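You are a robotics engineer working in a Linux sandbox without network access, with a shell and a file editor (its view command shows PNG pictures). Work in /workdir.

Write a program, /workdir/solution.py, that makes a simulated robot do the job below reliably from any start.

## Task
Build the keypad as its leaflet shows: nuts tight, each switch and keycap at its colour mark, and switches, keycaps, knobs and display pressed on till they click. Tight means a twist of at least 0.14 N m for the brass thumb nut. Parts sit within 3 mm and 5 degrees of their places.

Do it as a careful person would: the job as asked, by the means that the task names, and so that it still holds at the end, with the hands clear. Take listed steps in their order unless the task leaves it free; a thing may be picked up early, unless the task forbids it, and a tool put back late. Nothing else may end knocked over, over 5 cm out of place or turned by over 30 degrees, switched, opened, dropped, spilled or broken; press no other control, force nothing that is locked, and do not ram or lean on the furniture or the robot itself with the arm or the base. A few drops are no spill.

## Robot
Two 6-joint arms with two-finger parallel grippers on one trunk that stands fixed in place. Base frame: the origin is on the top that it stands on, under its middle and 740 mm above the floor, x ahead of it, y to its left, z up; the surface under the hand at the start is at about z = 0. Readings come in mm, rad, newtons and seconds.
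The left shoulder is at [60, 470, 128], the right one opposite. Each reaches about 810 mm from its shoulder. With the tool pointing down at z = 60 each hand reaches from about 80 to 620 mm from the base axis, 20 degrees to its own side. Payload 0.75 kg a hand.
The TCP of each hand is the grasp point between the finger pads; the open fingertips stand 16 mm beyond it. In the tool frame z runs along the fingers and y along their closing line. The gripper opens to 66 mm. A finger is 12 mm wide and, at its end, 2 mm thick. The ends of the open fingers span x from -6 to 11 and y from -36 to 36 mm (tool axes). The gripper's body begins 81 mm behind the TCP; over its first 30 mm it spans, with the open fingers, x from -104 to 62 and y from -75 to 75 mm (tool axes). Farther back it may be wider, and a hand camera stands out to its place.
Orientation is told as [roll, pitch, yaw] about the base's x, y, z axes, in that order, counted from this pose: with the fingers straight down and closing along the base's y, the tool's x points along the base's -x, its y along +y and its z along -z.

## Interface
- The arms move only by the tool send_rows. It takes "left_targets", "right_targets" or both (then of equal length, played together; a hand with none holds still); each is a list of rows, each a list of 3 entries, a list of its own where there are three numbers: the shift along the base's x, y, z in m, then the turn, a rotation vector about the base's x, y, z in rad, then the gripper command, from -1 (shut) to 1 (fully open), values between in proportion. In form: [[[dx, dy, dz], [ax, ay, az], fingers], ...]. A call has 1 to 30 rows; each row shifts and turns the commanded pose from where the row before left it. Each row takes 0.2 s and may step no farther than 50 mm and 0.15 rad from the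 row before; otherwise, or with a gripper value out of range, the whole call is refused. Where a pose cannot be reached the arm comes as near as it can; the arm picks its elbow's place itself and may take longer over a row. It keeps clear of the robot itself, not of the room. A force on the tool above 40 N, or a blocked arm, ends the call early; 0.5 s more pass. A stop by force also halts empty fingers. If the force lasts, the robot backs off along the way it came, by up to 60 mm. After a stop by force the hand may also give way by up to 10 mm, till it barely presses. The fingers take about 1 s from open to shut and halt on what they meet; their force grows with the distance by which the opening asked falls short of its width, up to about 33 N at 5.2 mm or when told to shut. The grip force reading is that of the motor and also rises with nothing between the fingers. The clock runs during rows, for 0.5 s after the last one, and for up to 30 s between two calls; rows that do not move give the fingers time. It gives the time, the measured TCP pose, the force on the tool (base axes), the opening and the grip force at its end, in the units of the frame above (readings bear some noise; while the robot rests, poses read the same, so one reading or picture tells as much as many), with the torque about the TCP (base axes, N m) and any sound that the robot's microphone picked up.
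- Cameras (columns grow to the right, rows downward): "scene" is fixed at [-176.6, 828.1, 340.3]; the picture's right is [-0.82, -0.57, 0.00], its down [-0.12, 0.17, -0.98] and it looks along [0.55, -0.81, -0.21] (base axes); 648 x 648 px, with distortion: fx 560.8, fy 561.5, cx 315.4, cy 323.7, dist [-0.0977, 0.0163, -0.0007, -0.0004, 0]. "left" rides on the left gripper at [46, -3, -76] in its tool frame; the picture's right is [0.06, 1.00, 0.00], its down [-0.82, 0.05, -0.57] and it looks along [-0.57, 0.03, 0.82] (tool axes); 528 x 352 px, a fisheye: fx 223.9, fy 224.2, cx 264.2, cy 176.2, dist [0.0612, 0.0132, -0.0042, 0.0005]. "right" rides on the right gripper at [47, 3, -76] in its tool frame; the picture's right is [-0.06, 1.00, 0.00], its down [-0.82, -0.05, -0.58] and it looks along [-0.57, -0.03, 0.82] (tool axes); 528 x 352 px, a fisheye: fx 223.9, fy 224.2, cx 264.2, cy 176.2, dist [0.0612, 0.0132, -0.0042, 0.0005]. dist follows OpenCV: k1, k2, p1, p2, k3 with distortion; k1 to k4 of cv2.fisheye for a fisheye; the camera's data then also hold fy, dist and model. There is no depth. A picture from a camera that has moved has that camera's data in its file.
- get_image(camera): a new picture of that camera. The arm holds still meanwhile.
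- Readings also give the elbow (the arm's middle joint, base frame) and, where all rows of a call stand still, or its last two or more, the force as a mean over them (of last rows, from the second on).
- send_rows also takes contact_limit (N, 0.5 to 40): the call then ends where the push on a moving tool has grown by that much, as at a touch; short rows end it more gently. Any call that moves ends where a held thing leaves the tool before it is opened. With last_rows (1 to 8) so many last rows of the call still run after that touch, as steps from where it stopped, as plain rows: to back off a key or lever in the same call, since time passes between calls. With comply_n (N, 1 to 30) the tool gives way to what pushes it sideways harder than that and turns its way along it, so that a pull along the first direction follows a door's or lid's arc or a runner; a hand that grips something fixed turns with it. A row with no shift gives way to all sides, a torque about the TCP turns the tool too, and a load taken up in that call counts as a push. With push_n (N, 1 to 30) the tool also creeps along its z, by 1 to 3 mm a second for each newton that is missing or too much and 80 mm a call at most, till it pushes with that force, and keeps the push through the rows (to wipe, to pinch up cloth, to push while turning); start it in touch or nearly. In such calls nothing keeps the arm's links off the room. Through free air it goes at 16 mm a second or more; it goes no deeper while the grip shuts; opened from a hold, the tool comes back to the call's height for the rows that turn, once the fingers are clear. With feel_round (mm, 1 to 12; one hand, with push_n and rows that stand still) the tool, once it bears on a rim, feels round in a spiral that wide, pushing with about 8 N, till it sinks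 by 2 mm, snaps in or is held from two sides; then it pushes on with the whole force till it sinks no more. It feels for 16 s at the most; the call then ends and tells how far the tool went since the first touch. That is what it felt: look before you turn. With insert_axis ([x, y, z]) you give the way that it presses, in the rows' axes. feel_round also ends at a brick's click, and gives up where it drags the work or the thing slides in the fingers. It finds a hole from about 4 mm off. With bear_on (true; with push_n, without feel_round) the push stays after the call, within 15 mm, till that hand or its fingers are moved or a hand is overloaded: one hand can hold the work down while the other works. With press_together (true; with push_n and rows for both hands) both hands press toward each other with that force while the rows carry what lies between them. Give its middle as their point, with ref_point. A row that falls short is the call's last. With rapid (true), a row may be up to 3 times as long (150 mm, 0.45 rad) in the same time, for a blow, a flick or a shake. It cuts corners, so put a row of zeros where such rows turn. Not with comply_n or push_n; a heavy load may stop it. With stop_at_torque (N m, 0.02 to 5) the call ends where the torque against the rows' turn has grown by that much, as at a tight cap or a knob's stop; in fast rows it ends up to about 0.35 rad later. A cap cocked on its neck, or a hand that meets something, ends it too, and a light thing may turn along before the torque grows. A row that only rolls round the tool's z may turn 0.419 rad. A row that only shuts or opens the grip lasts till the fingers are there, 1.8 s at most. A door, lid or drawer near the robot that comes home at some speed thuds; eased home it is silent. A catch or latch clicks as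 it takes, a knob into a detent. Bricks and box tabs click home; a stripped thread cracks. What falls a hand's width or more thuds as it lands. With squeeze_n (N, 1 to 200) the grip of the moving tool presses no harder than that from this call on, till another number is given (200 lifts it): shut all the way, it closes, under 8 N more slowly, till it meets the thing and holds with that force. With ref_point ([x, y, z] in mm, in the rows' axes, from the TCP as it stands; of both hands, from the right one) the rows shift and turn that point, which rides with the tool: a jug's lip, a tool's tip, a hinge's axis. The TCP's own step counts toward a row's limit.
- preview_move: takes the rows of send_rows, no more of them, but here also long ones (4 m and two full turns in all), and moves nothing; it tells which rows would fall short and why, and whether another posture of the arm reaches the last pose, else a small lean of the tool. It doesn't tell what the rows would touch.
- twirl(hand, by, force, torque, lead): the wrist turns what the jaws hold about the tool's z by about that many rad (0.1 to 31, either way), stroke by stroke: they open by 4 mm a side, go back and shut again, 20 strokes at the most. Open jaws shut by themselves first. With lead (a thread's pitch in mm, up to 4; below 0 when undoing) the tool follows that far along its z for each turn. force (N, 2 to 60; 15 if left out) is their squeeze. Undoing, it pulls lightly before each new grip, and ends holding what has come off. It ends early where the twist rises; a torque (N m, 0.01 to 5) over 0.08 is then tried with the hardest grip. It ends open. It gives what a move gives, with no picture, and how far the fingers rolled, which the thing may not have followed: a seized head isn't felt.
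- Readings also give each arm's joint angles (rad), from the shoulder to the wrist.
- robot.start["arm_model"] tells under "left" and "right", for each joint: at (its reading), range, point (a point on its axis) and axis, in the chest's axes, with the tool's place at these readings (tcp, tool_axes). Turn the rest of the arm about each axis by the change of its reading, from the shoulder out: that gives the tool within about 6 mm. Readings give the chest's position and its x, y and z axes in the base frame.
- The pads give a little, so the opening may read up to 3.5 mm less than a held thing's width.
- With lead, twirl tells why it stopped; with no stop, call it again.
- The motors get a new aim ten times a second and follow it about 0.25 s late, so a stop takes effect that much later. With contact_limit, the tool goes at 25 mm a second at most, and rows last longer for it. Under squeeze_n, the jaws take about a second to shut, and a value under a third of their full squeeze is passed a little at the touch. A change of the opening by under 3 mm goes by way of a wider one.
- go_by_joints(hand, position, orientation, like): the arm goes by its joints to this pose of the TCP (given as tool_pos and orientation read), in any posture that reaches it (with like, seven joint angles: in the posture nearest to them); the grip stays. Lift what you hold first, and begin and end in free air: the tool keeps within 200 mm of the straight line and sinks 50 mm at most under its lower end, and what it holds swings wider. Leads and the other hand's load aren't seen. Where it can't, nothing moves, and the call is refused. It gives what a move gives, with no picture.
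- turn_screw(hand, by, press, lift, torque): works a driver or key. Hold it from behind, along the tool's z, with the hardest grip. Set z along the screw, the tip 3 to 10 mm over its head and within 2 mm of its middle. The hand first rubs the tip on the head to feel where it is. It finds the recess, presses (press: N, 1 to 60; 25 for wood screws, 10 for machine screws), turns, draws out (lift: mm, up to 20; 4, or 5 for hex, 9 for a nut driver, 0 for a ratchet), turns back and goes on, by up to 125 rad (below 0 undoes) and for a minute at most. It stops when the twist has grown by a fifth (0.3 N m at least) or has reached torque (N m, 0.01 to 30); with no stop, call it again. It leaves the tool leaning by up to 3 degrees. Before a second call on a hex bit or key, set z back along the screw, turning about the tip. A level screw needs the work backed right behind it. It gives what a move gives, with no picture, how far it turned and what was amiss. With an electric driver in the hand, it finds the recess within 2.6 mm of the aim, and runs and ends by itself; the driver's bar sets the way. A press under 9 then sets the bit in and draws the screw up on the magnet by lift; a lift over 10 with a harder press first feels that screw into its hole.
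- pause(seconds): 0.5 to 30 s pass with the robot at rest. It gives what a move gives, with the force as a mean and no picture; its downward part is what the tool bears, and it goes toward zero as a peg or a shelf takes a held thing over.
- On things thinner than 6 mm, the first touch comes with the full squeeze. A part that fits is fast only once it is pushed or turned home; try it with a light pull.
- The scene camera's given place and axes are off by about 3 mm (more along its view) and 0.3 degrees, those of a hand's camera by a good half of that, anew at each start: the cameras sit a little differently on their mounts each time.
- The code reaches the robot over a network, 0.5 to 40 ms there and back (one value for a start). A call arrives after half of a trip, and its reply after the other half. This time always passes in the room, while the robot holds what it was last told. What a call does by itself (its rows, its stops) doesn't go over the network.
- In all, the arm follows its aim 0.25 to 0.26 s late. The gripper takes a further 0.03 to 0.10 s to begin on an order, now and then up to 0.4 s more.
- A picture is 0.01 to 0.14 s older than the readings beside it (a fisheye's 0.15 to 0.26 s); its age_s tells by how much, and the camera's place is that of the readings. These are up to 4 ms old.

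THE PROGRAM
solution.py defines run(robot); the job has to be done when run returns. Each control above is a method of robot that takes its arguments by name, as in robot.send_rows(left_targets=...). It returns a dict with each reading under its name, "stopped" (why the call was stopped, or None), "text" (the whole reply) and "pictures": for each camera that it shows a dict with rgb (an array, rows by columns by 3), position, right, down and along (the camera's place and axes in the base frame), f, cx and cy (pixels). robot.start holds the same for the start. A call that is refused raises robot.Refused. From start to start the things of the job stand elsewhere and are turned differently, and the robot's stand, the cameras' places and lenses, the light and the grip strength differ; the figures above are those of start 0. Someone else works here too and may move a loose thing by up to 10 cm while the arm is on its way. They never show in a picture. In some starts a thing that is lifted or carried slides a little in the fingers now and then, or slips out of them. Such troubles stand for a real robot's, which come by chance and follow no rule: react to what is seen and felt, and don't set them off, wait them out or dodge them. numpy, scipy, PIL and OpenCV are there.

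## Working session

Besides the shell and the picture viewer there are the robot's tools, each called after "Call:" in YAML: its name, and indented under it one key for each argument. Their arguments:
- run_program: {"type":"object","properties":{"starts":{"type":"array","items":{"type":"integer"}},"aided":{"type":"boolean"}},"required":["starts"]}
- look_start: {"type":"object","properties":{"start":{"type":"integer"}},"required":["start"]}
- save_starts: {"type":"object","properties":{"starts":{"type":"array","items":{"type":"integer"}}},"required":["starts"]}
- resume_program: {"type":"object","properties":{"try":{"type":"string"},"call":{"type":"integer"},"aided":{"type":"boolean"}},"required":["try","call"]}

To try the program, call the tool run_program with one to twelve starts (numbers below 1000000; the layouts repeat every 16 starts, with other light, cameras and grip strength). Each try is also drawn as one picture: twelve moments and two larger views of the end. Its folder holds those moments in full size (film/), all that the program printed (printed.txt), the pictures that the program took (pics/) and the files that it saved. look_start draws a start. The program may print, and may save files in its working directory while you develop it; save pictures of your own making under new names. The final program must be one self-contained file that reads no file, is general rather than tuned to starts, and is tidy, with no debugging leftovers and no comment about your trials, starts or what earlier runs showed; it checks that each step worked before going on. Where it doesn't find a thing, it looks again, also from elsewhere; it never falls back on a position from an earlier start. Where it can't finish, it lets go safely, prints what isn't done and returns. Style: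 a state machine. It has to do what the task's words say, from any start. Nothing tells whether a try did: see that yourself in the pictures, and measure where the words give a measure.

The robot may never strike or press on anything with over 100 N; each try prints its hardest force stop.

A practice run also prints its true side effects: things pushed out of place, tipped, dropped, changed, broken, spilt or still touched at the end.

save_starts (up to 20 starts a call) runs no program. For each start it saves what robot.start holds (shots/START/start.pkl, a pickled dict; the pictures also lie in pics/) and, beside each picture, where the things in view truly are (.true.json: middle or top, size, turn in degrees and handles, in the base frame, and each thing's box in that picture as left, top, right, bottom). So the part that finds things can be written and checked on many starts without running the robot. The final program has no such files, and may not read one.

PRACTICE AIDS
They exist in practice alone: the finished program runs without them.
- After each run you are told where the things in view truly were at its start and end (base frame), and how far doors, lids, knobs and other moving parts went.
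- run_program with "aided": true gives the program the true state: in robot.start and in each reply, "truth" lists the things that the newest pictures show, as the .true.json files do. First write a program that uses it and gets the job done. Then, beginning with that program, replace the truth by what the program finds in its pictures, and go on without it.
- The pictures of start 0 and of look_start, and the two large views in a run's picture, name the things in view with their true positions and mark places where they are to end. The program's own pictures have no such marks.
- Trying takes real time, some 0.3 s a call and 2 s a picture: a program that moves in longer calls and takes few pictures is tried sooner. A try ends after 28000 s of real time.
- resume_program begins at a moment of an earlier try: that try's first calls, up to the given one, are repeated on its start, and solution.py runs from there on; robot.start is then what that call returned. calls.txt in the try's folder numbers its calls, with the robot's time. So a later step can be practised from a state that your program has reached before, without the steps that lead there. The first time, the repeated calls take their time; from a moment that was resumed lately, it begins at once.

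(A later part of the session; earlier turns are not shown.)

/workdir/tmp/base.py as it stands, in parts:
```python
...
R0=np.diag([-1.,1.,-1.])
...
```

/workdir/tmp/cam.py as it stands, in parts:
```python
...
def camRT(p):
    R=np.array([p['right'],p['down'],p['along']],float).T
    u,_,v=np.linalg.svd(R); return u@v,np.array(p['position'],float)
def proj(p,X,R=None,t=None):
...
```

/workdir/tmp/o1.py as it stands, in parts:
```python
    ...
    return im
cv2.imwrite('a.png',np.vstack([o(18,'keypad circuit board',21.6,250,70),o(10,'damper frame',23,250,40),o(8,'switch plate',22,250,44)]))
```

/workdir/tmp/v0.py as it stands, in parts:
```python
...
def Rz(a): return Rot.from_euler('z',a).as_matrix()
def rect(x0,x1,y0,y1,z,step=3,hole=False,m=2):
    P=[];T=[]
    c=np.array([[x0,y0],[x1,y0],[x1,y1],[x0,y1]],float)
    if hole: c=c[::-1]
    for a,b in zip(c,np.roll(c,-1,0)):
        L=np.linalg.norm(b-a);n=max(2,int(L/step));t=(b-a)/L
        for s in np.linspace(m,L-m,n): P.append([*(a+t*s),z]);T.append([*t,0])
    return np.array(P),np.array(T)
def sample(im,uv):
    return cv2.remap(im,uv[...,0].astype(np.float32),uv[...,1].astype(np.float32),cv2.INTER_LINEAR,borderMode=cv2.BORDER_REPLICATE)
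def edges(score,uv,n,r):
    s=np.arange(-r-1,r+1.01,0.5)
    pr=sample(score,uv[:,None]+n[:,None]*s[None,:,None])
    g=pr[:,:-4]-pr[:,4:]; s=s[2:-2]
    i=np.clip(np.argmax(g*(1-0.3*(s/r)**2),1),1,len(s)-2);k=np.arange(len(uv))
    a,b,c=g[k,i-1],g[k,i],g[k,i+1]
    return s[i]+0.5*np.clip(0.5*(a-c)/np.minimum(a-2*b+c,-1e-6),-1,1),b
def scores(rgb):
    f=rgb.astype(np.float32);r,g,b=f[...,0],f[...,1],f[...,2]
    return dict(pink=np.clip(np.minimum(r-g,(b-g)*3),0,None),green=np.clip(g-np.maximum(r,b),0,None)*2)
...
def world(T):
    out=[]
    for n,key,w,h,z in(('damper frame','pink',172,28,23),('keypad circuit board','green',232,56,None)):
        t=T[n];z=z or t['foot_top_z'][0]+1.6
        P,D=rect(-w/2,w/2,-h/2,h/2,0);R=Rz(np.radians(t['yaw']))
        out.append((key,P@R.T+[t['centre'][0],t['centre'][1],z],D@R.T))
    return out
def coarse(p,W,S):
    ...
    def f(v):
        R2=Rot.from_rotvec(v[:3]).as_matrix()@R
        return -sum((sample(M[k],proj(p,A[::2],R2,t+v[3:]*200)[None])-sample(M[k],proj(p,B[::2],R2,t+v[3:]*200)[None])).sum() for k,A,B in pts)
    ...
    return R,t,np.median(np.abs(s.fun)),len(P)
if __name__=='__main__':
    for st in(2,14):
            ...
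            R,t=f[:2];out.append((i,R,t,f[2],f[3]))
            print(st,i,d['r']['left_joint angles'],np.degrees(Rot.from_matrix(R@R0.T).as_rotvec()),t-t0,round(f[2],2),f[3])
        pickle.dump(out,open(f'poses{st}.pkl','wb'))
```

```bash
cd /workdir/tmp; cat > v1.py <<'E'
from v0 import *
import sys
from scipy.sparse import lil_matrix
def box(x0,x1,y0,y1,zt,th,hole=False,step=3):
    P,T=rect(x0,x1,y0,y1,zt,step,hole);return P,T,np.full(len(P),th)
def cat(*m): return tuple(np.concatenate(x) for x in zip(*m))
MOD={'damper frame':('pink',23,cat(box(-86,86,-14,14,0,3),box(-56,56,-8,8,0,3,True))),
 'keypad circuit board':('green',21.6,box(-116,116,-28,28,0,1.6)),
 'switch plate':('dark',22,box(-88,88,-15.5,15.5,0,1.6))}
def meas(p,S,R,t,OP,r,fm):
    O=[]
    for j,(n,(k,z,(P,D,th))) in enumerate(MOD.items()):
        Ro=Rz(OP[j][2]);c=np.array([OP[j][0],OP[j][1],z])
        W=P@Ro.T+c;Dw=D@Ro.T;out=np.cross(Dw,[0,0,1])
        vis=((t-W)*out).sum(1)>0
        Q=P.copy();Q[vis,2]-=th[vis];W=Q@Ro.T+c
        uv=proj(p,W,R,t);d=proj(p,W+Dw*.1,R,t)-uv;d/=np.linalg.norm(d,axis=1)[:,None];nn=np.c_[-d[:,1],d[:,0]]
        nn*=np.sign(((proj(p,W+out*.1,R,t)-uv)*nn).sum(1))[:,None]
        o,g=edges(S[k],uv,nn,r)
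        ok=(g>12)&(uv[:,0]>5)&(uv[:,0]<522)&(uv[:,1]>3)&(uv[:,1]<348)&(sample(fm,uv[None])[0]<.1)
        if r<=2: ok&=~vis|(k=='dark')
        O.append((np.full(ok.sum(),j),Q[ok],(uv+nn*o[:,None])[ok],nn[ok]))
    return [np.concatenate(x) for x in zip(*O)]
ZS=np.array([v[1] for v in MOD.values()])
def wpts(J,Q,OP,sc=None):
    OP=np.array(OP);c,s=np.cos(OP[J,2]),np.sin(OP[J,2])
    if sc is not None: Q=Q*np.c_[sc[J],np.ones(len(J))]
    return np.c_[c*Q[:,0]-s*Q[:,1]+OP[J,0],s*Q[:,0]+c*Q[:,1]+OP[J,1],Q[:,2]+ZS[J]]
def fitpose(p,M,R,t,OP):
    J,Q,U,N=M;W=wpts(J,Q,OP)
    s=least_squares(lambda v:((proj(p,W,Rot.from_rotvec(v[:3]).as_matrix()@R,t+v[3:])-U)*N).sum(1),np.zeros(6),loss='cauchy',f_scale=.4,x_scale=[.005]*3+[1]*3)
    return Rot.from_rotvec(s.x[:3]).as_matrix()@R,t+s.x[3:],s
if __name__=='__main__':
  for st in(2,18):
    D=pickle.load(open(f'../runs/006_start{st}/data.pkl','rb'));T={t['name']:t for t in D['start']['truth']};W=world(T)
    OP=[[*T[n]['centre'][:2],np.radians(T[n]['yaw'])] for n in MOD]
    med=np.percentile([d['pic']['rgb'].max(2) for d in D['data']],85,axis=0)
    fm=cv2.dilate((med<75).astype(np.float32),np.ones((9,9)))
    V=[]
    for i,d in enumerate(D['data']):
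        p=d['pic'];S=scores(p['rgb']);S['dark']=-p['rgb'].astype(np.float32).mean(2);R,t=coarse(p,W,S)
        for r in(6,4,3,2):
            M=meas(p,S,R,t,OP,r,fm)
            if len(M[0])<30: break
            R,t,s=fitpose(p,M,R,t,OP)
        else: V.append([i,p,S,R,t,M,s])
    for it in range(4):
        # joint Gauss-Newton, object 0 fixed
        H=np.zeros((6,6));g=np.zeros(6)
        for v in V:
            i,p,S,R,t,M,s=v;M=meas(p,S,R,t,OP,2,fm);R,t,s=fitpose(p,M,R,t,OP);v[3:]=R,t,M,s
            J,Q,U,N=M;f=lambda OP,R,t:((proj(p,wpts(J,Q,OP),R,t)-U)*N).sum(1);r0=f(OP,R,t);w=1/(1+(r0/.4)**2)
            A=np.array([(f(OP,Rot.from_rotvec(e[:3]*1e-4).as_matrix()@R,t+e[3:]*1e-4)-r0)/1e-4 for e in np.eye(6)]).T
            B=np.array([(f(np.array(OP)+np.r_[0,0,0,e*1e-4].reshape(3,3),R,t)-r0)/1e-4 for e in np.eye(6)]).T
            Bp=B-A@np.linalg.solve(A.T@(A*w[:,None]),A.T@(B*w[:,None]));H+=Bp.T@(Bp*w[:,None]);g+=Bp.T@(w*r0)
        OP=np.array(OP)-np.r_[0,0,0,np.linalg.solve(H,g)].reshape(3,3)
    print(OP)
    out=[]
    for i,p,S,R,t,M,s in V:
        d=D['data'][i];R0,t0=camRT(p);I=s.jac.T@s.jac
        out.append(dict(i=i,R=R,t=t,I=I,R0=R0,t0=t0,r=d['r'],cp=d['cp'],cR=d['cR'],med=np.median(np.abs(s.fun)),n=len(s.fun)))
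        if i<12: print(st,i,d['r']['left_joint angles'],np.degrees(Rot.from_matrix(R@R0.T).as_rotvec()),t-t0,round(out[-1]['med'],2),len(s.fun))
    print(len(out));pickle.dump(out,open(f'poses6_{st}.pkl','wb'))
E
time python3 v1.py
```

```text
[[337.   284.    -1.54]
 [256.26 281.14  -1.54]
 [399.59 286.28  -1.54]]
2 0 [0.576, -0.003, 0.0, 1.93, -0.009, 1.211, 0.576] [3.16 1.09 1.07] [ 4.49 -1.27  2.85] 0.15 204
2 1 [0.576, 0.017, 0.0, 1.941, -0.009, 1.208, 0.576] [2.85 0.78 0.92] [ 3.83 -0.21  0.75] 0.18 197
2 2 [0.571, 0.016, 0.0, 1.932, -0.009, 1.208, 0.572] [2.54 0.91 0.8 ] [5.43 0.62 2.21] 0.17 200
2 3 [0.585, -0.003, 0.0, 1.95, -0.01, 1.204, 0.585] [3.06 0.86 1.07] [ 2.82 -0.23  2.21] 0.12 204
2 4 [0.572, -0.003, 0.0, 1.948, -0.01, 1.204, 0.574] [2.76 1.05 0.75] [3.69 1.26 2.43] 0.18 205
2 5 [0.581, 0.014, 0.0, 1.934, -0.01, 1.208, 0.583] [3.   0.68 1.07] [ 3.97 -1.35  2.27] 0.14 197
2 6 [0.588, 0.012, 0.0, 1.932, -0.017, 1.204, 0.593] [3.35 0.93 1.12] [ 4.56 -1.15  2.58] 0.16 199
2 7 [0.578, -0.005, 0.0, 1.948, -0.01, 1.203, 0.583] [3.13 1.17 1.15] [ 4.33 -2.18  2.53] 0.18 202
2 8 [0.576, 0.016, 0.0, 1.932, -0.007, 1.208, 0.579] [2.93 1.17 0.96] [ 4.5  -0.91  2.5 ] 0.16 202
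2 9 [0.59, -0.005, 0.0, 1.946, -0.014, 1.204, 0.588] [3.21 0.65 0.87] [ 3.57 -0.85  2.23] 0.2 205
2 10 [0.586, -0.002, 0.0, 1.944, -0.01, 1.206, 0.592] [3.12 1.02 1.11] [ 4.5  -1.3   2.29] 0.16 205
2 11 [0.585, 0.0, 0.0, 1.941, -0.01, 1.206, 0.581] [3.14 0.95 0.87] [ 4.1  -1.03  1.99] 0.17 207
72
[[337.   284.    -1.54]
 [255.88 281.12  -1.54]
 [399.37 286.37  -1.54]]
18 0 [0.579, -0.01, 0.0, 1.936, -0.007, 1.21, 0.581] [3.1  1.14 1.02] [6.76 0.87 1.78] 0.18 196
18 1 [0.579, 0.012, 0.0, 1.946, -0.007, 1.206, 0.583] [3.11 0.89 0.91] [6.23 0.54 0.51] 0.13 198
18 2 [0.576, 0.009, 0.0, 1.93, -0.009, 1.213, 0.579] [3.43 0.85 1.1 ] [ 6.51 -0.85  1.37] 0.18 198
18 3 [0.586, -0.012, 0.0, 1.951, -0.009, 1.208, 0.59] [3.51 1.11 1.2 ] [ 6.38 -0.32  1.43] 0.17 199
18 4 [0.576, -0.01, 0.0, 1.944, -0.009, 1.211, 0.579] [2.98 0.91 0.9 ] [5.88 1.58 1.32] 0.16 200
18 5 [0.59, 0.014, 0.0, 1.929, -0.009, 1.21, 0.593] [3.57 1.08 1.24] [ 6.99 -1.25  0.69] 0.13 199
18 6 [0.586, 0.017, 0.0, 1.927, -0.01, 1.211, 0.588] [3.48 1.   1.07] [6.88 0.12 1.04] 0.19 198
18 7 [0.574, -0.005, 0.0, 1.946, -0.01, 1.203, 0.579] [3.46 1.2  1.14] [ 6.56 -1.55  1.39] 0.14 197
18 8 [0.572, 0.014, 0.0, 1.927, -0.003, 1.21, 0.576] [3.12 1.3  1.02] [7.14 0.37 1.19] 0.17 197
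18 9 [0.586, -0.005, 0.0, 1.944, -0.01, 1.206, 0.588] [3.28 0.95 1.01] [6.84 0.34 1.24] 0.12 200
18 10 [0.585, 0.002, 0.0, 1.939, -0.009, 1.206, 0.588] [3.21 1.14 1.03] [6.62 0.63 1.05] 0.15 199
18 11 [0.585, 0.002, 0.0, 1.937, -0.012, 1.206, 0.586] [3.2  0.9  0.99] [6.11 0.34 1.04] 0.19 200
72
real	2m36.561s
user	2m34.350s
sys	0m0.792s
```

```bash
cd /workdir/tmp; cat > k1.py <<'E'
from v0 import *
R0=np.diag([-1.,1.,-1.])
def rpy2R(o): return Rot.from_euler('xyz',o).as_matrix()@R0
def Ry(a): c,s=np.cos(a),np.sin(a);return np.array([[c,0,s],[0,1,0],[-s,0,c]])
def Rz(a): c,s=np.cos(a),np.sin(a);return np.array([[c,-s,0],[s,c,0],[0,0,1]])
def fk(q,side=1,full=False):
    # q: 6 joints, right-arm signs
    p=np.array([60,470.*side,128]);R=Rz(q[0]);A=[[0,0,1],R[:,1]];O=[p,p];R=R@Ry(q[1])
    p=p+R@[59.55,0,300];A.append(R[:,1]);O.append(p);R=R@Ry(q[2])
    p=p+R@[0,0,300];A.append(R[:,2]);O.append(p);R=R@Rz(q[3]);A.append(R[:,1]);O.append(p);R=R@Ry(q[4]);A.append(R[:,2]);O.append(p);R=R@Rz(q[5])
    p=p+R[:,2]*199.8
    if full: return p,R,np.array(A),np.array(O)
    return p,R
def jac(q,side=1):
    p,R,A,O=fk(q,side,True);return np.vstack([np.cross(A,p-O).T,A.T])
def ik(p,R,q,side=1):
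    q=np.array(q,float)
    for i in range(8):
        a,B=fk(q,side);q+=np.linalg.solve(jac(q,side),np.r_[p-a,Rot.from_matrix(R@B.T).as_rotvec()])
    return q
def q6(j,side): return np.array(j)[[0,1,3,4,5,6]]*([-1,1,1,-1,1,-1] if side>0 else 1)
def grav(q,side=1):
    p,R,A,O=fk(q,side,True)
    pts=[((O[1]+O[2])/2,.8,1),((O[2]+O[3])/2,.75,2),(O[3]+R[:,2]*70+R[:,0]*10,.9,5)];t=np.zeros(6)
    for x,m,n in pts:
        for j in range(n+1): t[j]+=A[j]@np.cross((x-O[j])/1000,[0,0,-9.81*m])
    return t
if __name__=='__main__':
  for st in(2,18):
    V=pickle.load(open(f'poses6_{st}.pkl','rb'));V=[v for v in V if v['n']>100 and v['med']<.3]
    C=[]
    for v in V:
        r=v['r'];q=q6(r['left_joint angles'],1);v['q']=q;p,R=fk(q);C.append(np.r_[R.T@(v['t0']-p),Rot.from_matrix(R.T@v['R0']).as_rotvec()])
    C=np.array(C);mt=C[:,:3].mean(0);mR=Rot.from_rotvec(C[:,3:].mean(0)).as_matrix();print(C.std(0)*[1,1,1,1e3,1e3,1e3])
    for v in V:
        R=v['R0']@mR.T;v['q']=ik(v['t0']-R@mt,R,v['q']);v['g']=grav(v['q']);qc=ik(v['cp'],v['cR'],v['q']);v['e']=qc-v['q'];v['s']=np.clip(v['e']/0.003,-1,1)
        w,U=np.linalg.eigh(v['I']);v['L']=(U*np.sqrt(w)).T
    print('cmd-meas abs',np.percentile(np.abs([v['e'] for v in V]),[10,50,90],axis=0)*1000)
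    def res(x,use,raw=False):
        o=[]
        for v in V:
            q=v['q']+x[:6]+use[0]*x[6:12]*v['g']+use[1]*x[12:18]*v['s']+use[2]*(x[30:36]*np.sin(v['q'])+x[36:42]*np.cos(v['q']))
            p,R=fk(q);t=p+R@(mt+x[18:21]*100);Rc=R@Rot.from_rotvec(x[21:24]).as_matrix()@mR
            B=Rot.from_rotvec(x[24:27]).as_matrix();t=B@(t-[60,470,0])+[60,470,0]+x[27:30]*100;Rc=B@Rc
            e=np.r_[Rot.from_matrix(Rc@v['R'].T).as_rotvec(),t-v['t']]
            if raw: o.append(np.r_[np.degrees(e[:3]),e[3:]+np.cross(e[:3],[0,0,-150])])
            else:
                Cv=np.linalg.inv(v['I'])*0.5**2*4+np.diag([.001**2]*3+[.2**2]*3);o+=list(np.linalg.solve(np.linalg.cholesky(Cv),e))
        if raw: return np.array(o)
        return np.r_[o,x/np.r_[[.05]*6,[.02]*6,[.01]*6,[.015]*3,[.003]*3,[.005]*3,[.01]*3,[.02]*12]]
    for use in([0,0,0],[1,0,0],[1,1,0],[1,1,1]):
        s=least_squares(res,np.zeros(42),args=(use,),loss='soft_l1');x=s.x
        print(st,use,len(V),round(s.cost),'mad',np.median(np.abs(res(x,use,True)),0)*1.48)
        print('  off',np.degrees(x[:6]),'comp',np.degrees(x[6:12]),'back',np.degrees(x[12:18]));print('  mount',x[18:21]*100,np.degrees(x[21:24]),'base',np.degrees(x[24:27]),x[27:30]*100,np.degrees(x[30:]))
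E
time python3 k1.py
```

```text
[0.3  0.37 0.26 1.05 1.2  1.02]
cmd-meas abs [[ 0.55  3.86  1.94  3.99  1.37  1.71]
 [ 5.96  9.15  8.99 10.59 10.97  8.48]
 [13.78 19.33 19.16 21.45 29.35 18.13]]
2 [0, 0, 0] 72 330 mad [0.27 0.29 0.19 0.77 0.77 0.67]
  off [-0.81 -0.54 -0.29  2.46  2.1  -2.71] comp [ 0. -0. -0.  0. -0.  0.] back [ 0. -0.  0.  0. -0. -0.]
  mount [ 1.88  0.06 -2.63] [ 0.01 -0.14 -0.01] base [ 0.48  1.16 -0.01] [ 4.39 -0.37  1.35] [0. 0. 0. 0. 0. 0. 0. 0. 0. 0. 0. 0.]
2 [1, 0, 0] 72 307 mad [0.29 0.26 0.19 0.77 0.81 0.65]
  off [-0.85 -0.04 -0.96  2.45  1.99 -2.75] comp [ 0.    0.01  0.21  1.42  0.1  -1.49] back [-0. -0.  0. -0. -0.  0.]
  mount [ 2.16  0.12 -0.58] [ 0.03 -0.05 -0.01] base [ 0.15  0.72 -0.01] [ 5.69 -1.22  3.84] [0. 0. 0. 0. 0. 0. 0. 0. 0. 0. 0. 0.]
2 [1, 1, 0] 72 299 mad [0.3  0.27 0.17 0.68 0.75 0.64]
  off [-0.85 -0.02 -1.03  2.46  2.05 -2.75] comp [ 0.    0.01  0.22  1.55  0.18 -0.93] back [ 0.03  0.01 -0.01  0.04  0.01 -0.04]
  mount [ 2.21  0.06 -0.4 ] [ 0.02 -0.08 -0.01] base [ 0.14  0.69 -0.01] [ 5.85 -1.39  3.86] [0. 0. 0. 0. 0. 0. 0. 0. 0. 0. 0. 0.]
2 [1, 1, 1] 72 278 mad [0.27 0.25 0.15 0.65 0.65 0.56]
  off [-0.96  0.43 -0.52  2.32  3.11 -2.7 ] comp [ 0.   -0.09  0.04  0.24  0.06 -0.83] back [ 0.06  0.01 -0.01  0.01 -0.01 -0.07]
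  mount [ 2.19 -0.15 -0.74] [-0.02 -0.14 -0.01] base [ 0.05  0.63 -0.01] [ 6.23 -2.01  1.57] [-0.04  0.15  0.19 -0.74 -0.86 -0.1   0.17 -0.1   0.49  0.14  0.44  0.02]
[0.42 0.35 0.26 1.15 1.31 1.06]
cmd-meas abs [[ 1.62  1.55  1.37  3.84  2.13  2.  ]
 [ 6.62  7.92  6.78  9.7  10.49  7.81]
 [16.85 19.04 18.44 18.27 26.45 19.99]]
18 [0, 0, 0] 72 250 mad [0.18 0.24 0.12 0.7  0.63 0.78]
  off [-0.85 -0.44 -0.4   2.47  2.25 -2.74] comp [-0. -0.  0. -0.  0. -0.] back [-0.  0. -0.  0.  0.  0.]
  mount [-0.09  0.62 -1.88] [-0.05 -0.23 -0.01] base [ 0.46  1.47 -0.01] [4.25 0.35 2.48] [0. 0. 0. 0. 0. 0. 0. 0. 0. 0. 0. 0.]
18 [1, 0, 0] 72 238 mad [0.18 0.24 0.14 0.7  0.6  0.74]
  off [-0.87 -0.21 -0.68  2.46  2.2  -2.76] comp [0.   0.02 0.11 0.96 0.03 0.2 ] back [-0. -0. -0. -0.  0.  0.]
  mount [ 0.08  0.65 -0.86] [-0.04 -0.18 -0.01] base [ 0.24  1.18 -0.01] [ 5.38 -0.3   3.67] [0. 0. 0. 0. 0. 0. 0. 0. 0. 0. 0. 0.]
18 [1, 1, 0] 72 230 mad [0.19 0.24 0.13 0.63 0.61 0.79]
  off [-0.89 -0.21 -0.73  2.46  2.28 -2.75] comp [-0.    0.02  0.1   1.02  0.16  0.3 ] back [ 0.05 -0.01 -0.01  0.01 -0.   -0.03]
  mount [ 0.2   0.61 -0.62] [-0.04 -0.19 -0.01] base [ 0.26  1.17 -0.01] [ 5.46 -0.35  3.6 ] [0. 0. 0. 0. 0. 0. 0. 0. 0. 0. 0. 0.]
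18 [1, 1, 1] 72 222 mad [0.19 0.27 0.13 0.65 0.62 0.72]
  off [-0.7  -0.05 -0.94  2.43  3.06 -2.75] comp [ 0.   -0.02  0.07 -0.13  0.12  0.06] back [ 0.06 -0.   -0.01 -0.03 -0.01 -0.05]
  mount [ 0.18  0.53 -0.01] [-0.05 -0.22 -0.01] base [ 0.17  1.07 -0.01] [ 6.37 -1.24  2.33] [ 0.31  0.32  0.31 -0.83 -0.52 -0.02 -0.02 -0.09  0.05  0.03  0.25  0.03]
real	2m40.205s
user	2m52.774s
sys	0m0.120s
```

```bash
cd /workdir/tmp
python3 - <<'E'
import pickle,numpy as np,cv2
ims=[]
for s in range(16):
    d=pickle.load(open(f'../shots/{s}/start.pkl','rb'))
    im=d['pictures']['right']['rgb'][:200,100:470,::-1].copy();cv2.putText(im,str(s),(3,195),0,.6,(0,0,255),2);ims.append(im)
cv2.imwrite('a.png',np.vstack([np.hstack(ims[i:i+4]) for i in range(0,16,4)]))
E
```

```text
(no output)
```

View /workdir/tmp/a.png

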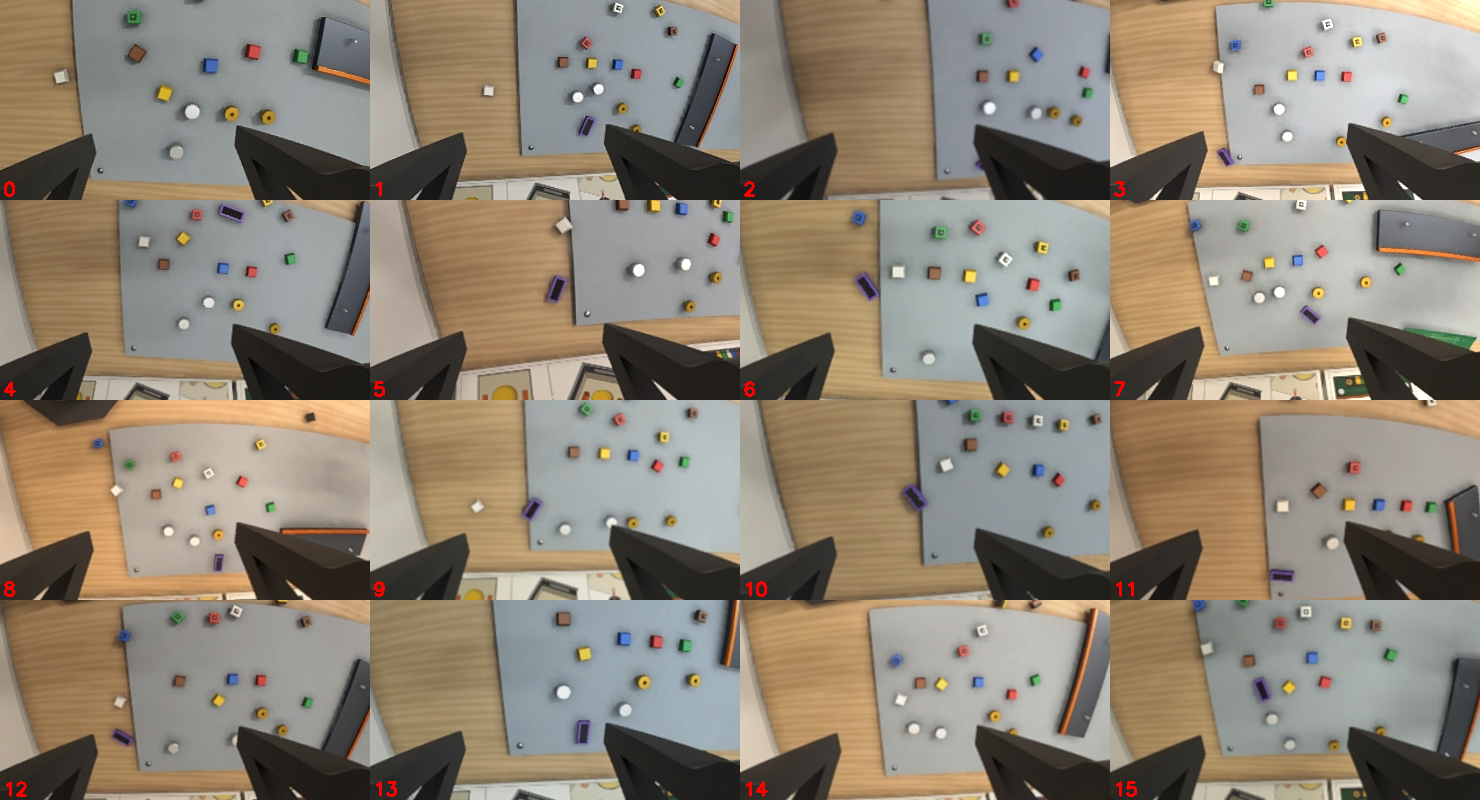

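```bash
cd /workdir; cat > tmp/kin.py <<'E'
import numpy as np, cv2, pickle, time
from scipy.spatial.transform import Rotation as Rot
np.set_printoptions(precision=2,suppress=True,linewidth=200)
R0=np.diag([-1.,1.,-1.])
def rpy2R(o): return Rot.from_euler('xyz',o).as_matrix()@R0
def Ry(a): c,s=np.cos(a),np.sin(a);return np.array([[c,0,s],[0,1,0],[-s,0,c]])
def Rz(a): c,s=np.cos(a),np.sin(a);return np.array([[c,-s,0],[s,c,0],[0,0,1]])
def rv(R): return Rot.from_matrix(R).as_rotvec()
def fk(q,side=1,full=False):
    p=np.array([60,470.*side,128]);R=Rz(q[0]);A=[[0,0,1],R[:,1]];O=[p,p];R=R@Ry(q[1])
    p=p+R@[59.55,0,300];A.append(R[:,1]);O.append(p);R=R@Ry(q[2])
    p=p+R@[0,0,300];A.append(R[:,2]);O.append(p);R=R@Rz(q[3]);A.append(R[:,1]);O.append(p);R=R@Ry(q[4]);A.append(R[:,2]);O.append(p);R=R@Rz(q[5])
    p=p+R[:,2]*199.8
    if full: return p,R,np.array(A),np.array(O)
    return p,R
def jac(q,side=1):
    p,R,A,O=fk(q,side,True);return np.vstack([np.cross(A,p-O).T,A.T])
def ik(p,R,q,side=1):
    q=np.array(q,float)
    for i in range(8):
        a,B=fk(q,side);q+=np.linalg.solve(jac(q,side),np.r_[p-a,rv(R@B.T)])
    return q
def q6(j,side): return np.array(j)[[0,1,3,4,5,6]]*([-1,1,1,-1,1,-1] if side>0 else 1)
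def qread(r,h):
    side=1 if h=='left' else -1
    q=q6(r[h+'_joint angles'],side);p,R=fk(q,side);J=jac(q,side)
    W=np.r_[[1/.04]*3,[1/.0005]*3]
    A=np.vstack([J*W[:,None],np.eye(6)/.0006]);b=np.r_[np.r_[np.array(r[h+'_tool_pos'])-p,rv(rpy2R(r[h+'_orientation'])@R.T)]*W,np.zeros(6)]
    return q+np.linalg.lstsq(A,b,rcond=None)[0]
E
cat > solution.py <<'E'
import sys; sys.path.insert(0,'/workdir/tmp')
from kin import *
LOG=open('log.txt','w')
def log(*a): print(*a,file=LOG,flush=True)
class A:
    def __init__(s,robot,h):
        s.robot=robot;s.h=h;s.side=1 if h=='left' else -1;s.r=robot.start;s.q=qread(s.r,h);s.qc=s.q.copy();s.g=1
    def play(s,Q,**k):
        rows=[];p,R=fk(s.qc,s.side)
        for q in Q:
            p2,R2=fk(q,s.side);rows.append([list((p2-p)/1000),list(rv(R2@R.T)),s.g]);p,R=p2,R2
        s.r=s.robot.send_rows(**{s.h+'_targets':rows},**k);s.qc=np.array(Q[-1]);s.q=qread(s.r,s.h)
    def line(s,q,n,hold=0): s.play([s.qc+(q-s.qc)*(i+1)/n for i in range(n)]+[q]*hold)
def run(robot):
    a=A(robot,'right');rng=np.random.default_rng(0)
    for P in ([300,-300,90],[400,-30,70]):
        q0=ik(np.array(P,float),R0,a.q,-1);a.line(q0,10)
        log('POSE',P,q0)
        E={}
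        for d in (1,-1,1,-1):
            v=d*np.array([1,1,-1,1,1,1])*0.04
            a.line(q0+v,2);log(d,'e',(a.qc-a.q)*1000);e=a.qc-a.q
            a.line(a.qc,1);log(d,'  ',(a.qc-a.q)*1000);E[d]=a.qc-a.q
        a.line(a.qc,10);log('  2s',(a.qc-a.q)*1000)
        w=np.abs(E[1]-E[-1])/2;c=(E[1]+E[-1])/2;log('w',w*1000,'c',c*1000)
        # slow ramp
        a.line(q0-0.02*np.array([1,1,-1,1,1,1]),1)
        for i in range(14): a.line(a.qc+0.0007*np.array([1,1,-1,1,1,1]),1);log('ramp',(a.qc-q0)*1000,(a.q-q0)*1000)
        a.line(q0+c,1)
        for i in range(24):
            d=rng.normal(size=3)*[.5,1.5,5][i%3];p,R=fk(a.q,-1)
            qt=ik(p+d,R,a.q,-1);dq=qt-a.q;qa=a.q.copy()
            sg=np.clip(dq/0.0004,-1,1)
            a.play([qt+c+w*sg]*3+[qt+c])
            log('mv',d,'err',fk(a.q,-1)[0]-p-d,'dq',dq*1000,'qerr',(a.q-qt)*1000)
E
```

```text
(no output)
```

Call:
run_program:
  starts: [0]

```text
start 0: the program ran to its end; ended at 113 s after 100 calls; force stops 0; side effects: none; picture: runs/007_start0/film.png
truly, at the start (base frame, mm): keypad case middle [257.0, 10.0, 20.0], turned -90.0 degrees; keypad circuit board middle [464.0, 153.0, 17.0], turned 87.0 degrees; damper frame middle [329.0, 290.0, 22.0], turned -90.0 degrees; switch plate middle [392.0, 290.0, 21.0], turned -90.0 degrees; brass thumb nut middle [365.0, -165.0, 15.0], turned -90.0 degrees; brass thumb nut middle [365.0, -217.0, 15.0], turned -90.0 degrees; red key switch middle [136.0, -331.0, 7.0], turned -86.0 degrees; brown key switch middle [165.0, -148.0, 7.0], turned -1.0 degrees; blue key switch middle [208.0, -363.0, 15.0], turned -7.0 degrees; white key switch middle [222.0, -270.0, 15.0], turned -177.0 degrees; green key switch middle [253.0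, -343.0, 15.0], turned -90.0 degrees; yellow key switch middle [124.0, -172.0, 7.0], turned -45.0 degrees; red keycap middle [284.0, -199.0, 13.0], turned 176.0 degrees; brown keycap middle [296.0, -340.0, 13.0], turned -124.0 degrees; blue keycap middle [307.0, -250.0, 13.0], turned -90.0 degrees; white keycap middle [323.0, -445.0, 5.0], turned 9.0 degrees
truly, at the end (base frame, mm): keypad case middle [257.0, 10.0, 20.0], turned -90.0 degrees; keypad circuit board middle [464.0, 153.0, 17.0], turned 87.0 degrees; damper frame middle [329.0, 290.0, 22.0], turned -90.0 degrees; switch plate middle [392.0, 290.0, 21.0], turned -90.0 degrees; brass thumb nut middle [365.0, -165.0, 15.0], turned -90.0 degrees; brass thumb nut middle [365.0, -217.0, 15.0], turned -90.0 degrees; red key switch middle [136.0, -331.0, 7.0], turned -86.0 degrees; brown key switch middle [165.0, -148.0, 7.0], turned -1.0 degrees; blue key switch middle [208.0, -363.0, 15.0], turned -7.0 degrees; white key switch middle [222.0, -270.0, 15.0], turned -177.0 degrees; green key switch middle [253.0, -343.0, 15.0], turned -90.0 degrees; yellow key switch middle [124.0, -172.0, 7.0], turned -45.0 degrees; red keycap middle [284.0, -199.0, 13.0], turned 176.0 degrees; brown keycap middle [296.0, -340.0, 13.0], turned -124.0 degrees; blue keycap middle [307.0, -250.0, 13.0], turned -90.0 degrees; white keycap middle [323.0, -445.0, 5.0], turned 9.0 degrees
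```

```bash
cd /workdir; cut -c1-170 $(ls -d runs/*_start0 | tail -1)/log.txt | awk 'NR<=62 || NR>84'
```

```text
POSE [300, -300, 90] [ 0.62 -0.1   2.16  0.    1.08  0.62]
1 e [  5.35  17.7  -20.36   5.59   4.52   3.23]
1    [  4.16  16.81 -19.     5.44   3.26   1.56]
-1 e [-1.48 -0.97  2.67 -4.6  -9.37  0.15]
-1    [-1.1  -0.03  1.33 -3.3  -8.33 -0.02]
1 e [  5.63  14.88 -15.14   9.14   1.65   3.02]
1    [  4.55  13.93 -14.15   3.97  -0.2    1.96]
-1 e [-3.21  1.93  2.22 -4.2  -7.15  0.22]
-1    [-1.77  3.31 -0.57 -3.47 -4.86  3.64]
  2s [-1.42  4.23 -1.93 -3.28 -4.41  3.78]
w [3.16 5.31 6.79 3.72 2.33 0.84] c [ 1.39  8.62 -7.36  0.25 -2.53  2.8 ]
ramp [-19.3 -19.3  19.3 -19.3 -19.3 -19.3] [-26.87 -34.74  34.39 -19.31 -16.43 -31.42]
ramp [-18.6 -18.6  18.6 -18.6 -18.6 -18.6] [-27.55 -33.89  33.55 -18.02 -15.88 -31.01]
ramp [-17.9 -17.9  17.9 -17.9 -17.9 -17.9] [-23.93 -33.95  33.58 -16.87 -16.45 -27.98]
ramp [-17.2 -17.2  17.2 -17.2 -17.2 -17.2] [-23.63 -34.31  33.58 -17.28 -17.1  -27.68]
ramp [-16.5 -16.5  16.5 -16.5 -16.5 -16.5] [-23.59 -33.09  32.63 -16.69 -16.59 -27.83]
ramp [-15.8 -15.8  15.8 -15.8 -15.8 -15.8] [-23.38 -33.2   32.39 -16.59 -16.43 -27.74]
ramp [-15.1 -15.1  15.1 -15.1 -15.1 -15.1] [-21.61 -32.13  32.43 -18.09 -15.75 -15.43]
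ramp [-14.4 -14.4  14.4 -14.4 -14.4 -14.4] [-20.36 -32.44  32.34 -17.77 -14.45 -13.97]
ramp [-13.7 -13.7  13.7 -13.7 -13.7 -13.7] [-18.   -29.7   29.27 -17.6  -13.32 -11.82]
ramp [-13. -13.  13. -13. -13. -13.] [-16.06 -29.56  28.76 -17.39 -13.27  -9.91]
ramp [-12.3 -12.3  12.3 -12.3 -12.3 -12.3] [-13.83 -29.26  28.11 -17.56 -13.05  -7.32]
ramp [-11.6 -11.6  11.6 -11.6 -11.6 -11.6] [-14.22 -27.24  27.37  -9.88 -12.24  -9.4 ]
ramp [-10.9 -10.9  10.9 -10.9 -10.9 -10.9] [-14.21 -27.33  25.93  -9.83  -9.73 -13.01]
ramp [-10.2 -10.2  10.2 -10.2 -10.2 -10.2] [-13.94 -26.91  25.47  -9.69  -9.94 -12.89]
mv [ 0.06 -0.07  0.32] err [1.43 1.18 0.56] dq [-0.31 -0.5  -0.66  0.    1.16 -0.31] qerr [ 0.19  1.69 -3.99  0.49 -2.73  1.51]
mv [ 0.16 -0.8   0.54] err [ 0.15  1.   -0.45] dq [-2.56 -1.95  0.11  0.02  1.84 -2.57] qerr [ 2.8   1.75 -0.21 -0.51 -3.43  4.85]
mv [ 6.52  4.74 -3.52] err [-0.49 -0.02 -0.87] dq [  0.42  30.99 -21.5   -0.02  -9.49   0.45] qerr [ 0.7  -0.67  4.09  0.33 -4.87  0.54]
mv [-0.63 -0.31  0.02] err [ 0.62  0.3  -0.83] dq [ 0.37 -2.18  2.41 -0.   -0.23  0.37] qerr [-0.37  2.81 -0.01  0.   -3.97 -0.37]
mv [-3.49 -0.33 -1.87] err [ 1.19  0.74 -0.62] dq [ 5.87 -6.09 14.11 -0.08 -8.01  5.93] qerr [-0.35  5.64 -4.07  0.07 -1.16  0.39]
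mv [-3.66 -2.72 -1.58] err [ 1.25  1.02 -0.23] dq [ -0.31 -11.23  18.87  -0.01  -7.64  -0.3 ] qerr [ 0.41  4.18 -3.85 -0.09 -2.26 -0.2 ]
mv [ 0.21  0.52 -0.06] err [ 0.11 -0.12 -0.42] dq [ 1.03  1.56 -1.53 -0.01 -0.03  1.04] qerr [-0.66  1.32  0.12  0.2  -0.61 -0.88]
mv [ 2.05 -1.    0.53] err [-0.74  0.69 -0.03] dq [-6.76  2.42 -4.8   0.09  2.37 -6.81] qerr [ 3.72  0.8  -0.81 -0.66  2.28  4.37]
mv [ 4.52  0.47 -3.72] err [ 0.17  1.13 -0.09] dq [ -7.42  18.85  -7.39   0.05 -11.48  -7.42] qerr [ 2.79  2.27 -2.3  -0.06 -0.42  4.25]
mv [-0.46 -0.23  0.11] err [ 0.37  0.23 -0.11] dq [ 0.26 -1.75  1.61 -0.    0.13  0.26] qerr [-0.12  1.58 -1.42  0.07 -0.06 -0.2 ]
mv [-1.51 -0.31 -0.24] err [1.41 0.32 0.24] dq [ 2.05 -3.88  5.46 -0.02 -1.57  2.06] qerr [-1.64  3.72 -5.26 -0.31  1.65 -0.9 ]
mv [2.7  1.07 1.78] err [-0.49  0.52 -0.48] dq [ -2.23   5.4  -13.21   0.04   7.81  -2.26] qerr [ 2.01  1.79 -0.27  0.57  0.57  1.13]
mv [-0.33 -0.06  0.39] err [ 0.13  0.36 -0.39] dq [ 0.44 -1.63  0.4  -0.    1.23  0.44] qerr [ 0.69  1.65 -0.42  0.03 -1.24  3.04]
mv [ 2.24 -1.89  2.27] err [-0.46  1.38 -0.48] dq [-9.3  -1.73 -6.73  0.08  8.45 -9.35] qerr [ 4.76  1.38  0.23 -0.37 -2.77  4.7 ]
mv [6.73 3.91 1.32] err [-0.62  0.21  0.07] dq [ -2.06  21.2  -30.26   0.03   9.06  -2.09] qerr [ 1.82 -0.43  0.24 -0.28  1.64  5.02]
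mv [-0.16  0.73  0.98] err [1.54 0.68 0.04] dq [ 2.2  -0.81 -2.79 -0.01  3.6   2.19] qerr [-0.89  2.07 -2.62 -0.27 -4.21 -0.54]
mv [2.7  1.97 0.54] err [ 0.71  0.53 -0.95] dq [  0.22   9.19 -13.13   0.     3.93   0.21] qerr [ 0.02  3.87 -1.06  0.12 -3.47 -0.1 ]
mv [-6.04 -0.02  3.28] err [ 0.75 -0.78 -1.98] dq [ 11.01 -20.48  12.1   -0.13   8.4   11.05] qerr [-3.72  6.8  -0.61  0.59 -1.22 -2.01]
mv [-0.64  0.2   0.21] err [-0.96 -0.7  -1.23] dq [ 1.7  -1.61  1.1  -0.01  0.51  1.71] qerr [-0.36  1.04  3.43  0.58 -0.25 -0.08]
mv [ 1.04 -1.78 -0.99] err [-0.04  2.16  0.32] dq [-6.56  1.18  2.39  0.01 -3.58 -6.56] qerr [ 5.68 -0.41 -0.7   0.01 -4.73  6.62]
mv [-2.18 -5.85  8.7 ] err [-0.73  2.14 -1.51] dq [-11.38 -30.24   2.63   0.14  27.59 -11.49] qerr [ 7.22  7.68 -3.29 -0.38  1.02  5.86]
mv [-0.25  0.16 -0.13] err [ 0.56  0.25 -0.05] dq [ 0.9  -0.12  0.63 -0.   -0.51  0.9 ] qerr [-0.12 -0.03  0.24 -0.49 -3.42  1.11]
mv [2.38 1.98 0.95] err [-0.28 -0.17  0.01] dq [  0.8    7.87 -12.84   0.     4.98   0.79] qerr [ 0.31 -0.04  0.01 -0.43  1.65  1.39]
mv [-11.02   0.26   3.42] err [ 1.34  0.33 -0.4 ] dq [ 21.64 -32.51  24.86  -0.09   7.71  21.67] qerr [-1.86  3.46 -2.46  0.23 -2.82 -2.25]
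POSE [400, -30, 70] [0.91 0.8  0.85 0.   1.49 0.91]
1 e [ -1.09  10.38 -37.46   8.57  23.4   -1.2 ]
1    [ -0.83   9.48 -36.55   6.86  23.08  -0.97]
-1 e [ -0.7  -28.51  -4.48   1.88  11.33 -10.68]
-1    [ -0.69 -26.96  -7.01   2.4   12.5   -8.15]
1 e [ -6.32  10.85 -42.32  11.4   28.72  -2.81]
1    [ -6.2    9.12 -39.41  10.9   28.97  -3.15]
-1 e [  1.48 -20.98  -9.34   0.15   7.93  -6.77]
-1    [  1.51 -20.5  -10.19   0.02   8.08  -5.34]
  2s [  1.49 -19.23 -11.23   0.03   8.14  -5.35]
w [ 3.85 14.81 14.61  5.44 10.45  1.1 ] c [ -2.34  -5.69 -24.8    5.46  18.52  -4.25]
ramp [-19.3 -19.3  19.3 -19.3 -19.3 -19.3] [-19.11 -20.96  46.57 -30.45 -31.34 -15.73]
ramp [-18.6 -18.6  18.6 -18.6 -18.6 -18.6] [-19.51 -20.44  45.61 -30.57 -31.83 -13.96]
mv [-0.25 -1.61  1.31] err [-0.64 -0.89 -2.72] dq [-1.45 -9.33 13.17 -0.04 -3.85 -1.44] qerr [-0.04  6.96 -3.79 -0.15  7.8  -1.36]
mv [-6.4  -3.57  3.11] err [ 2.11 -0.41 -2.4 ] dq [  4.93 -42.94  69.96   0.19 -27.     5.  ] qerr [-4.66  7.35 -5.64  3.34 -0.71 -4.79]
mv [-1.13  0.19 -0.29] err [ 1.22 -0.    0.1 ] dq [ 1.79 -3.32  7.15  0.07 -3.83  1.78] qerr [-1.96  2.75 -5.47  0.65  1.21 -1.87]
mv [ 0.16 -0.11  0.3 ] err [0.34 0.8  2.39] dq [-0.36  0.07 -1.14 -0.01  1.07 -0.35] qerr [ 0.56 -0.16 -7.76 -0.37  3.66 -0.29]
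mv [ 3.47 -3.79  7.1 ] err [ 0.86 -0.48 -0.19] dq [ -9.11  -4.24 -15.8   -0.31  20.05  -9.09] qerr [-1.16  2.   -3.08 -1.62  1.82 -0.67]
mv [0.36 0.42 0.58] err [-0.56 -0.22  1.8 ] dq [-0.02  3.62 -8.69 -0.    5.07 -0.02] qerr [ 0.19 -2.55 -1.24  0.94  4.2   0.13]
mv [1.18 1.27 0.11] err [-0.11 -0.2   1.99] dq [ -0.19  11.32 -21.49  -0.01  10.17  -0.19] qerr [-0.73 -0.24 -6.18  1.8   6.93 -0.3 ]
mv [-7.13 -0.68 -3.85] err [ 0.34 -0.31 -2.45] dq [  9.15 -32.46  73.17   0.32 -40.74   9.07] qerr [-2.44  3.04  2.6   4.39 -2.91 -4.27]
mv [-0.71  0.13 -0.28] err [-0.29 -1.13  0.08] dq [ 1.14 -2.06  4.76  0.04 -2.71  1.12] qerr [-0.65  0.92 -1.8  -0.67  7.   -4.49]
mv [-1.54 -1.56  0.4 ] err [ 0.15  0.05 -5.5 ] dq [  0.39 -12.75  22.21   0.01  -9.46   0.33] qerr [-0.36  8.85  2.21  0.56 -4.43 -0.7 ]
mv [ 1.79  6.61 -0.07] err [ 0.12 -1.27  0.87] dq [  4.95  37.71 -69.88   0.26  32.13   5.18] qerr [-1.51  2.23 -6.85 -0.29 10.91 -4.63]
mv [0.52 0.7  0.58] err [-0.24  0.08  1.52] dq [  0.06   5.74 -12.67   0.01   6.92   0.11] qerr [-0.16 -0.26 -4.58  1.64  4.88 -0.06]
mv [-3.55  1.84  0.51] err [ 0.57 -0.93 -1.61] dq [ 6.98 -5.04  7.73  0.4  -2.76  6.98] qerr [-3.32  0.43  4.69  4.   -2.73 -6.52]
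mv [2.12 1.86 1.91] err [ 0.23 -0.32  1.37] dq [ -0.88  19.04 -42.12  -0.03  23.08  -0.58] qerr [-0.94 -1.97 -0.91  0.72  1.73 -3.11]
```

```bash
cd /workdir; cat > solution.py <<'E'
import sys; sys.path.insert(0,'/workdir/tmp')
from kin import *
LOG=open('log.txt','w')
def log(*a): print(*a,file=LOG,flush=True)
def run(robot):
    h='right';S={'r':robot.start}
    def send(rows,**k):
        S['r']=robot.send_rows(right_targets=[[list(np.array(d)/1000.),list(np.array(a)/1000.),1] for d,a in rows],**k)
    def show(tag):
        r=S['r'];q=qread(r,h);p,R=fk(q,-1);J=jac(q,-1)
        tau=J.T@np.r_[np.array(r[h+'_contact_force'])/1000,r[h+'_torque']]
        log(tag,(q-S['q'])*1000,p-S['p'],rv(R@S['R'].T)*1000,tau)
    def zero():
        S['q']=qread(S['r'],h);S['p'],S['R']=fk(S['q'],-1);log('zero',S['q'])
    Z=[0,0,0]
    d=np.array([330,-200,90])-robot.start[h+'_tool_pos']
    send([(d/5,Z)]*5)
    for name,d,a in (('x',[.3,0,0],Z),('z',[0,0,-.3],Z),('rx',Z,[1,0,0]),('rz',Z,[0,0,1])):
        d=np.array(d,float);a=np.array(a,float)
        send([(-d*60,-a*60),(Z,Z),(d*60,a*60),(Z,Z)]);zero()
        for i in range(14): send([(d,a)]);show(name)
E
```

```text
(no output)
```

Call:
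run_program:
  starts: [0]

```text
start 0: the program ran to its end; ended at 48 s after 61 calls; force stops 0; side effects: none; picture: runs/008_start0/film.png
truly, at the start (base frame, mm): keypad case middle [257.0, 10.0, 20.0], turned -90.0 degrees; keypad circuit board middle [464.0, 153.0, 17.0], turned 87.0 degrees; damper frame middle [329.0, 290.0, 22.0], turned -90.0 degrees; switch plate middle [392.0, 290.0, 21.0], turned -90.0 degrees; brass thumb nut middle [365.0, -165.0, 15.0], turned -90.0 degrees; brass thumb nut middle [365.0, -217.0, 15.0], turned -90.0 degrees; red key switch middle [136.0, -331.0, 7.0], turned -86.0 degrees; brown key switch middle [165.0, -148.0, 7.0], turned -1.0 degrees; blue key switch middle [208.0, -363.0, 15.0], turned -7.0 degrees; white key switch middle [222.0, -270.0, 15.0], turned -177.0 degrees; green key switch middle [253.0, -343.0, 15.0], turned -90.0 degrees; yellow key switch middle [124.0, -172.0, 7.0], turned -45.0 degrees; red keycap middle [284.0, -199.0, 13.0], turned 176.0 degrees; brown keycap middle [296.0, -340.0, 13.0], turned -124.0 degrees; blue keycap middle [307.0, -250.0, 13.0], turned -90.0 degrees; white keycap middle [323.0, -445.0, 5.0], turned 9.0 degrees
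truly, at the end (base frame, mm): keypad case middle [257.0, 10.0, 20.0], turned -90.0 degrees; keypad circuit board middle [464.0, 153.0, 17.0], turned 87.0 degrees; damper frame middle [329.0, 290.0, 22.0], turned -90.0 degrees; switch plate middle [392.0, 290.0, 21.0], turned -90.0 degrees; brass thumb nut middle [365.0, -217.0, 15.0], turned -90.0 degrees; red key switch middle [136.0, -331.0, 7.0], turned -86.0 degrees; brown key switch middle [165.0, -148.0, 7.0], turned -1.0 degrees; blue key switch middle [208.0, -363.0, 15.0], turned -7.0 degrees; white key switch middle [222.0, -270.0, 15.0], turned -177.0 degrees; green key switch middle [253.0, -343.0, 15.0], turned -90.0 degrees; yellow key switch middle [124.0, -172.0, 7.0], turned -45.0 degrees; red keycap middle [284.0, -199.0, 13.0], turned 176.0 degrees; brown keycap middle [296.0, -340.0, 13.0], turned -124.0 degrees; blue keycap middle [307.0, -250.0, 13.0], turned -90.0 degrees; white keycap middle [323.0, -445.0, 5.0], turned 9.0 degrees; green keycap middle [279.0, -133.0, 13.0], turned 1.0 degrees
```

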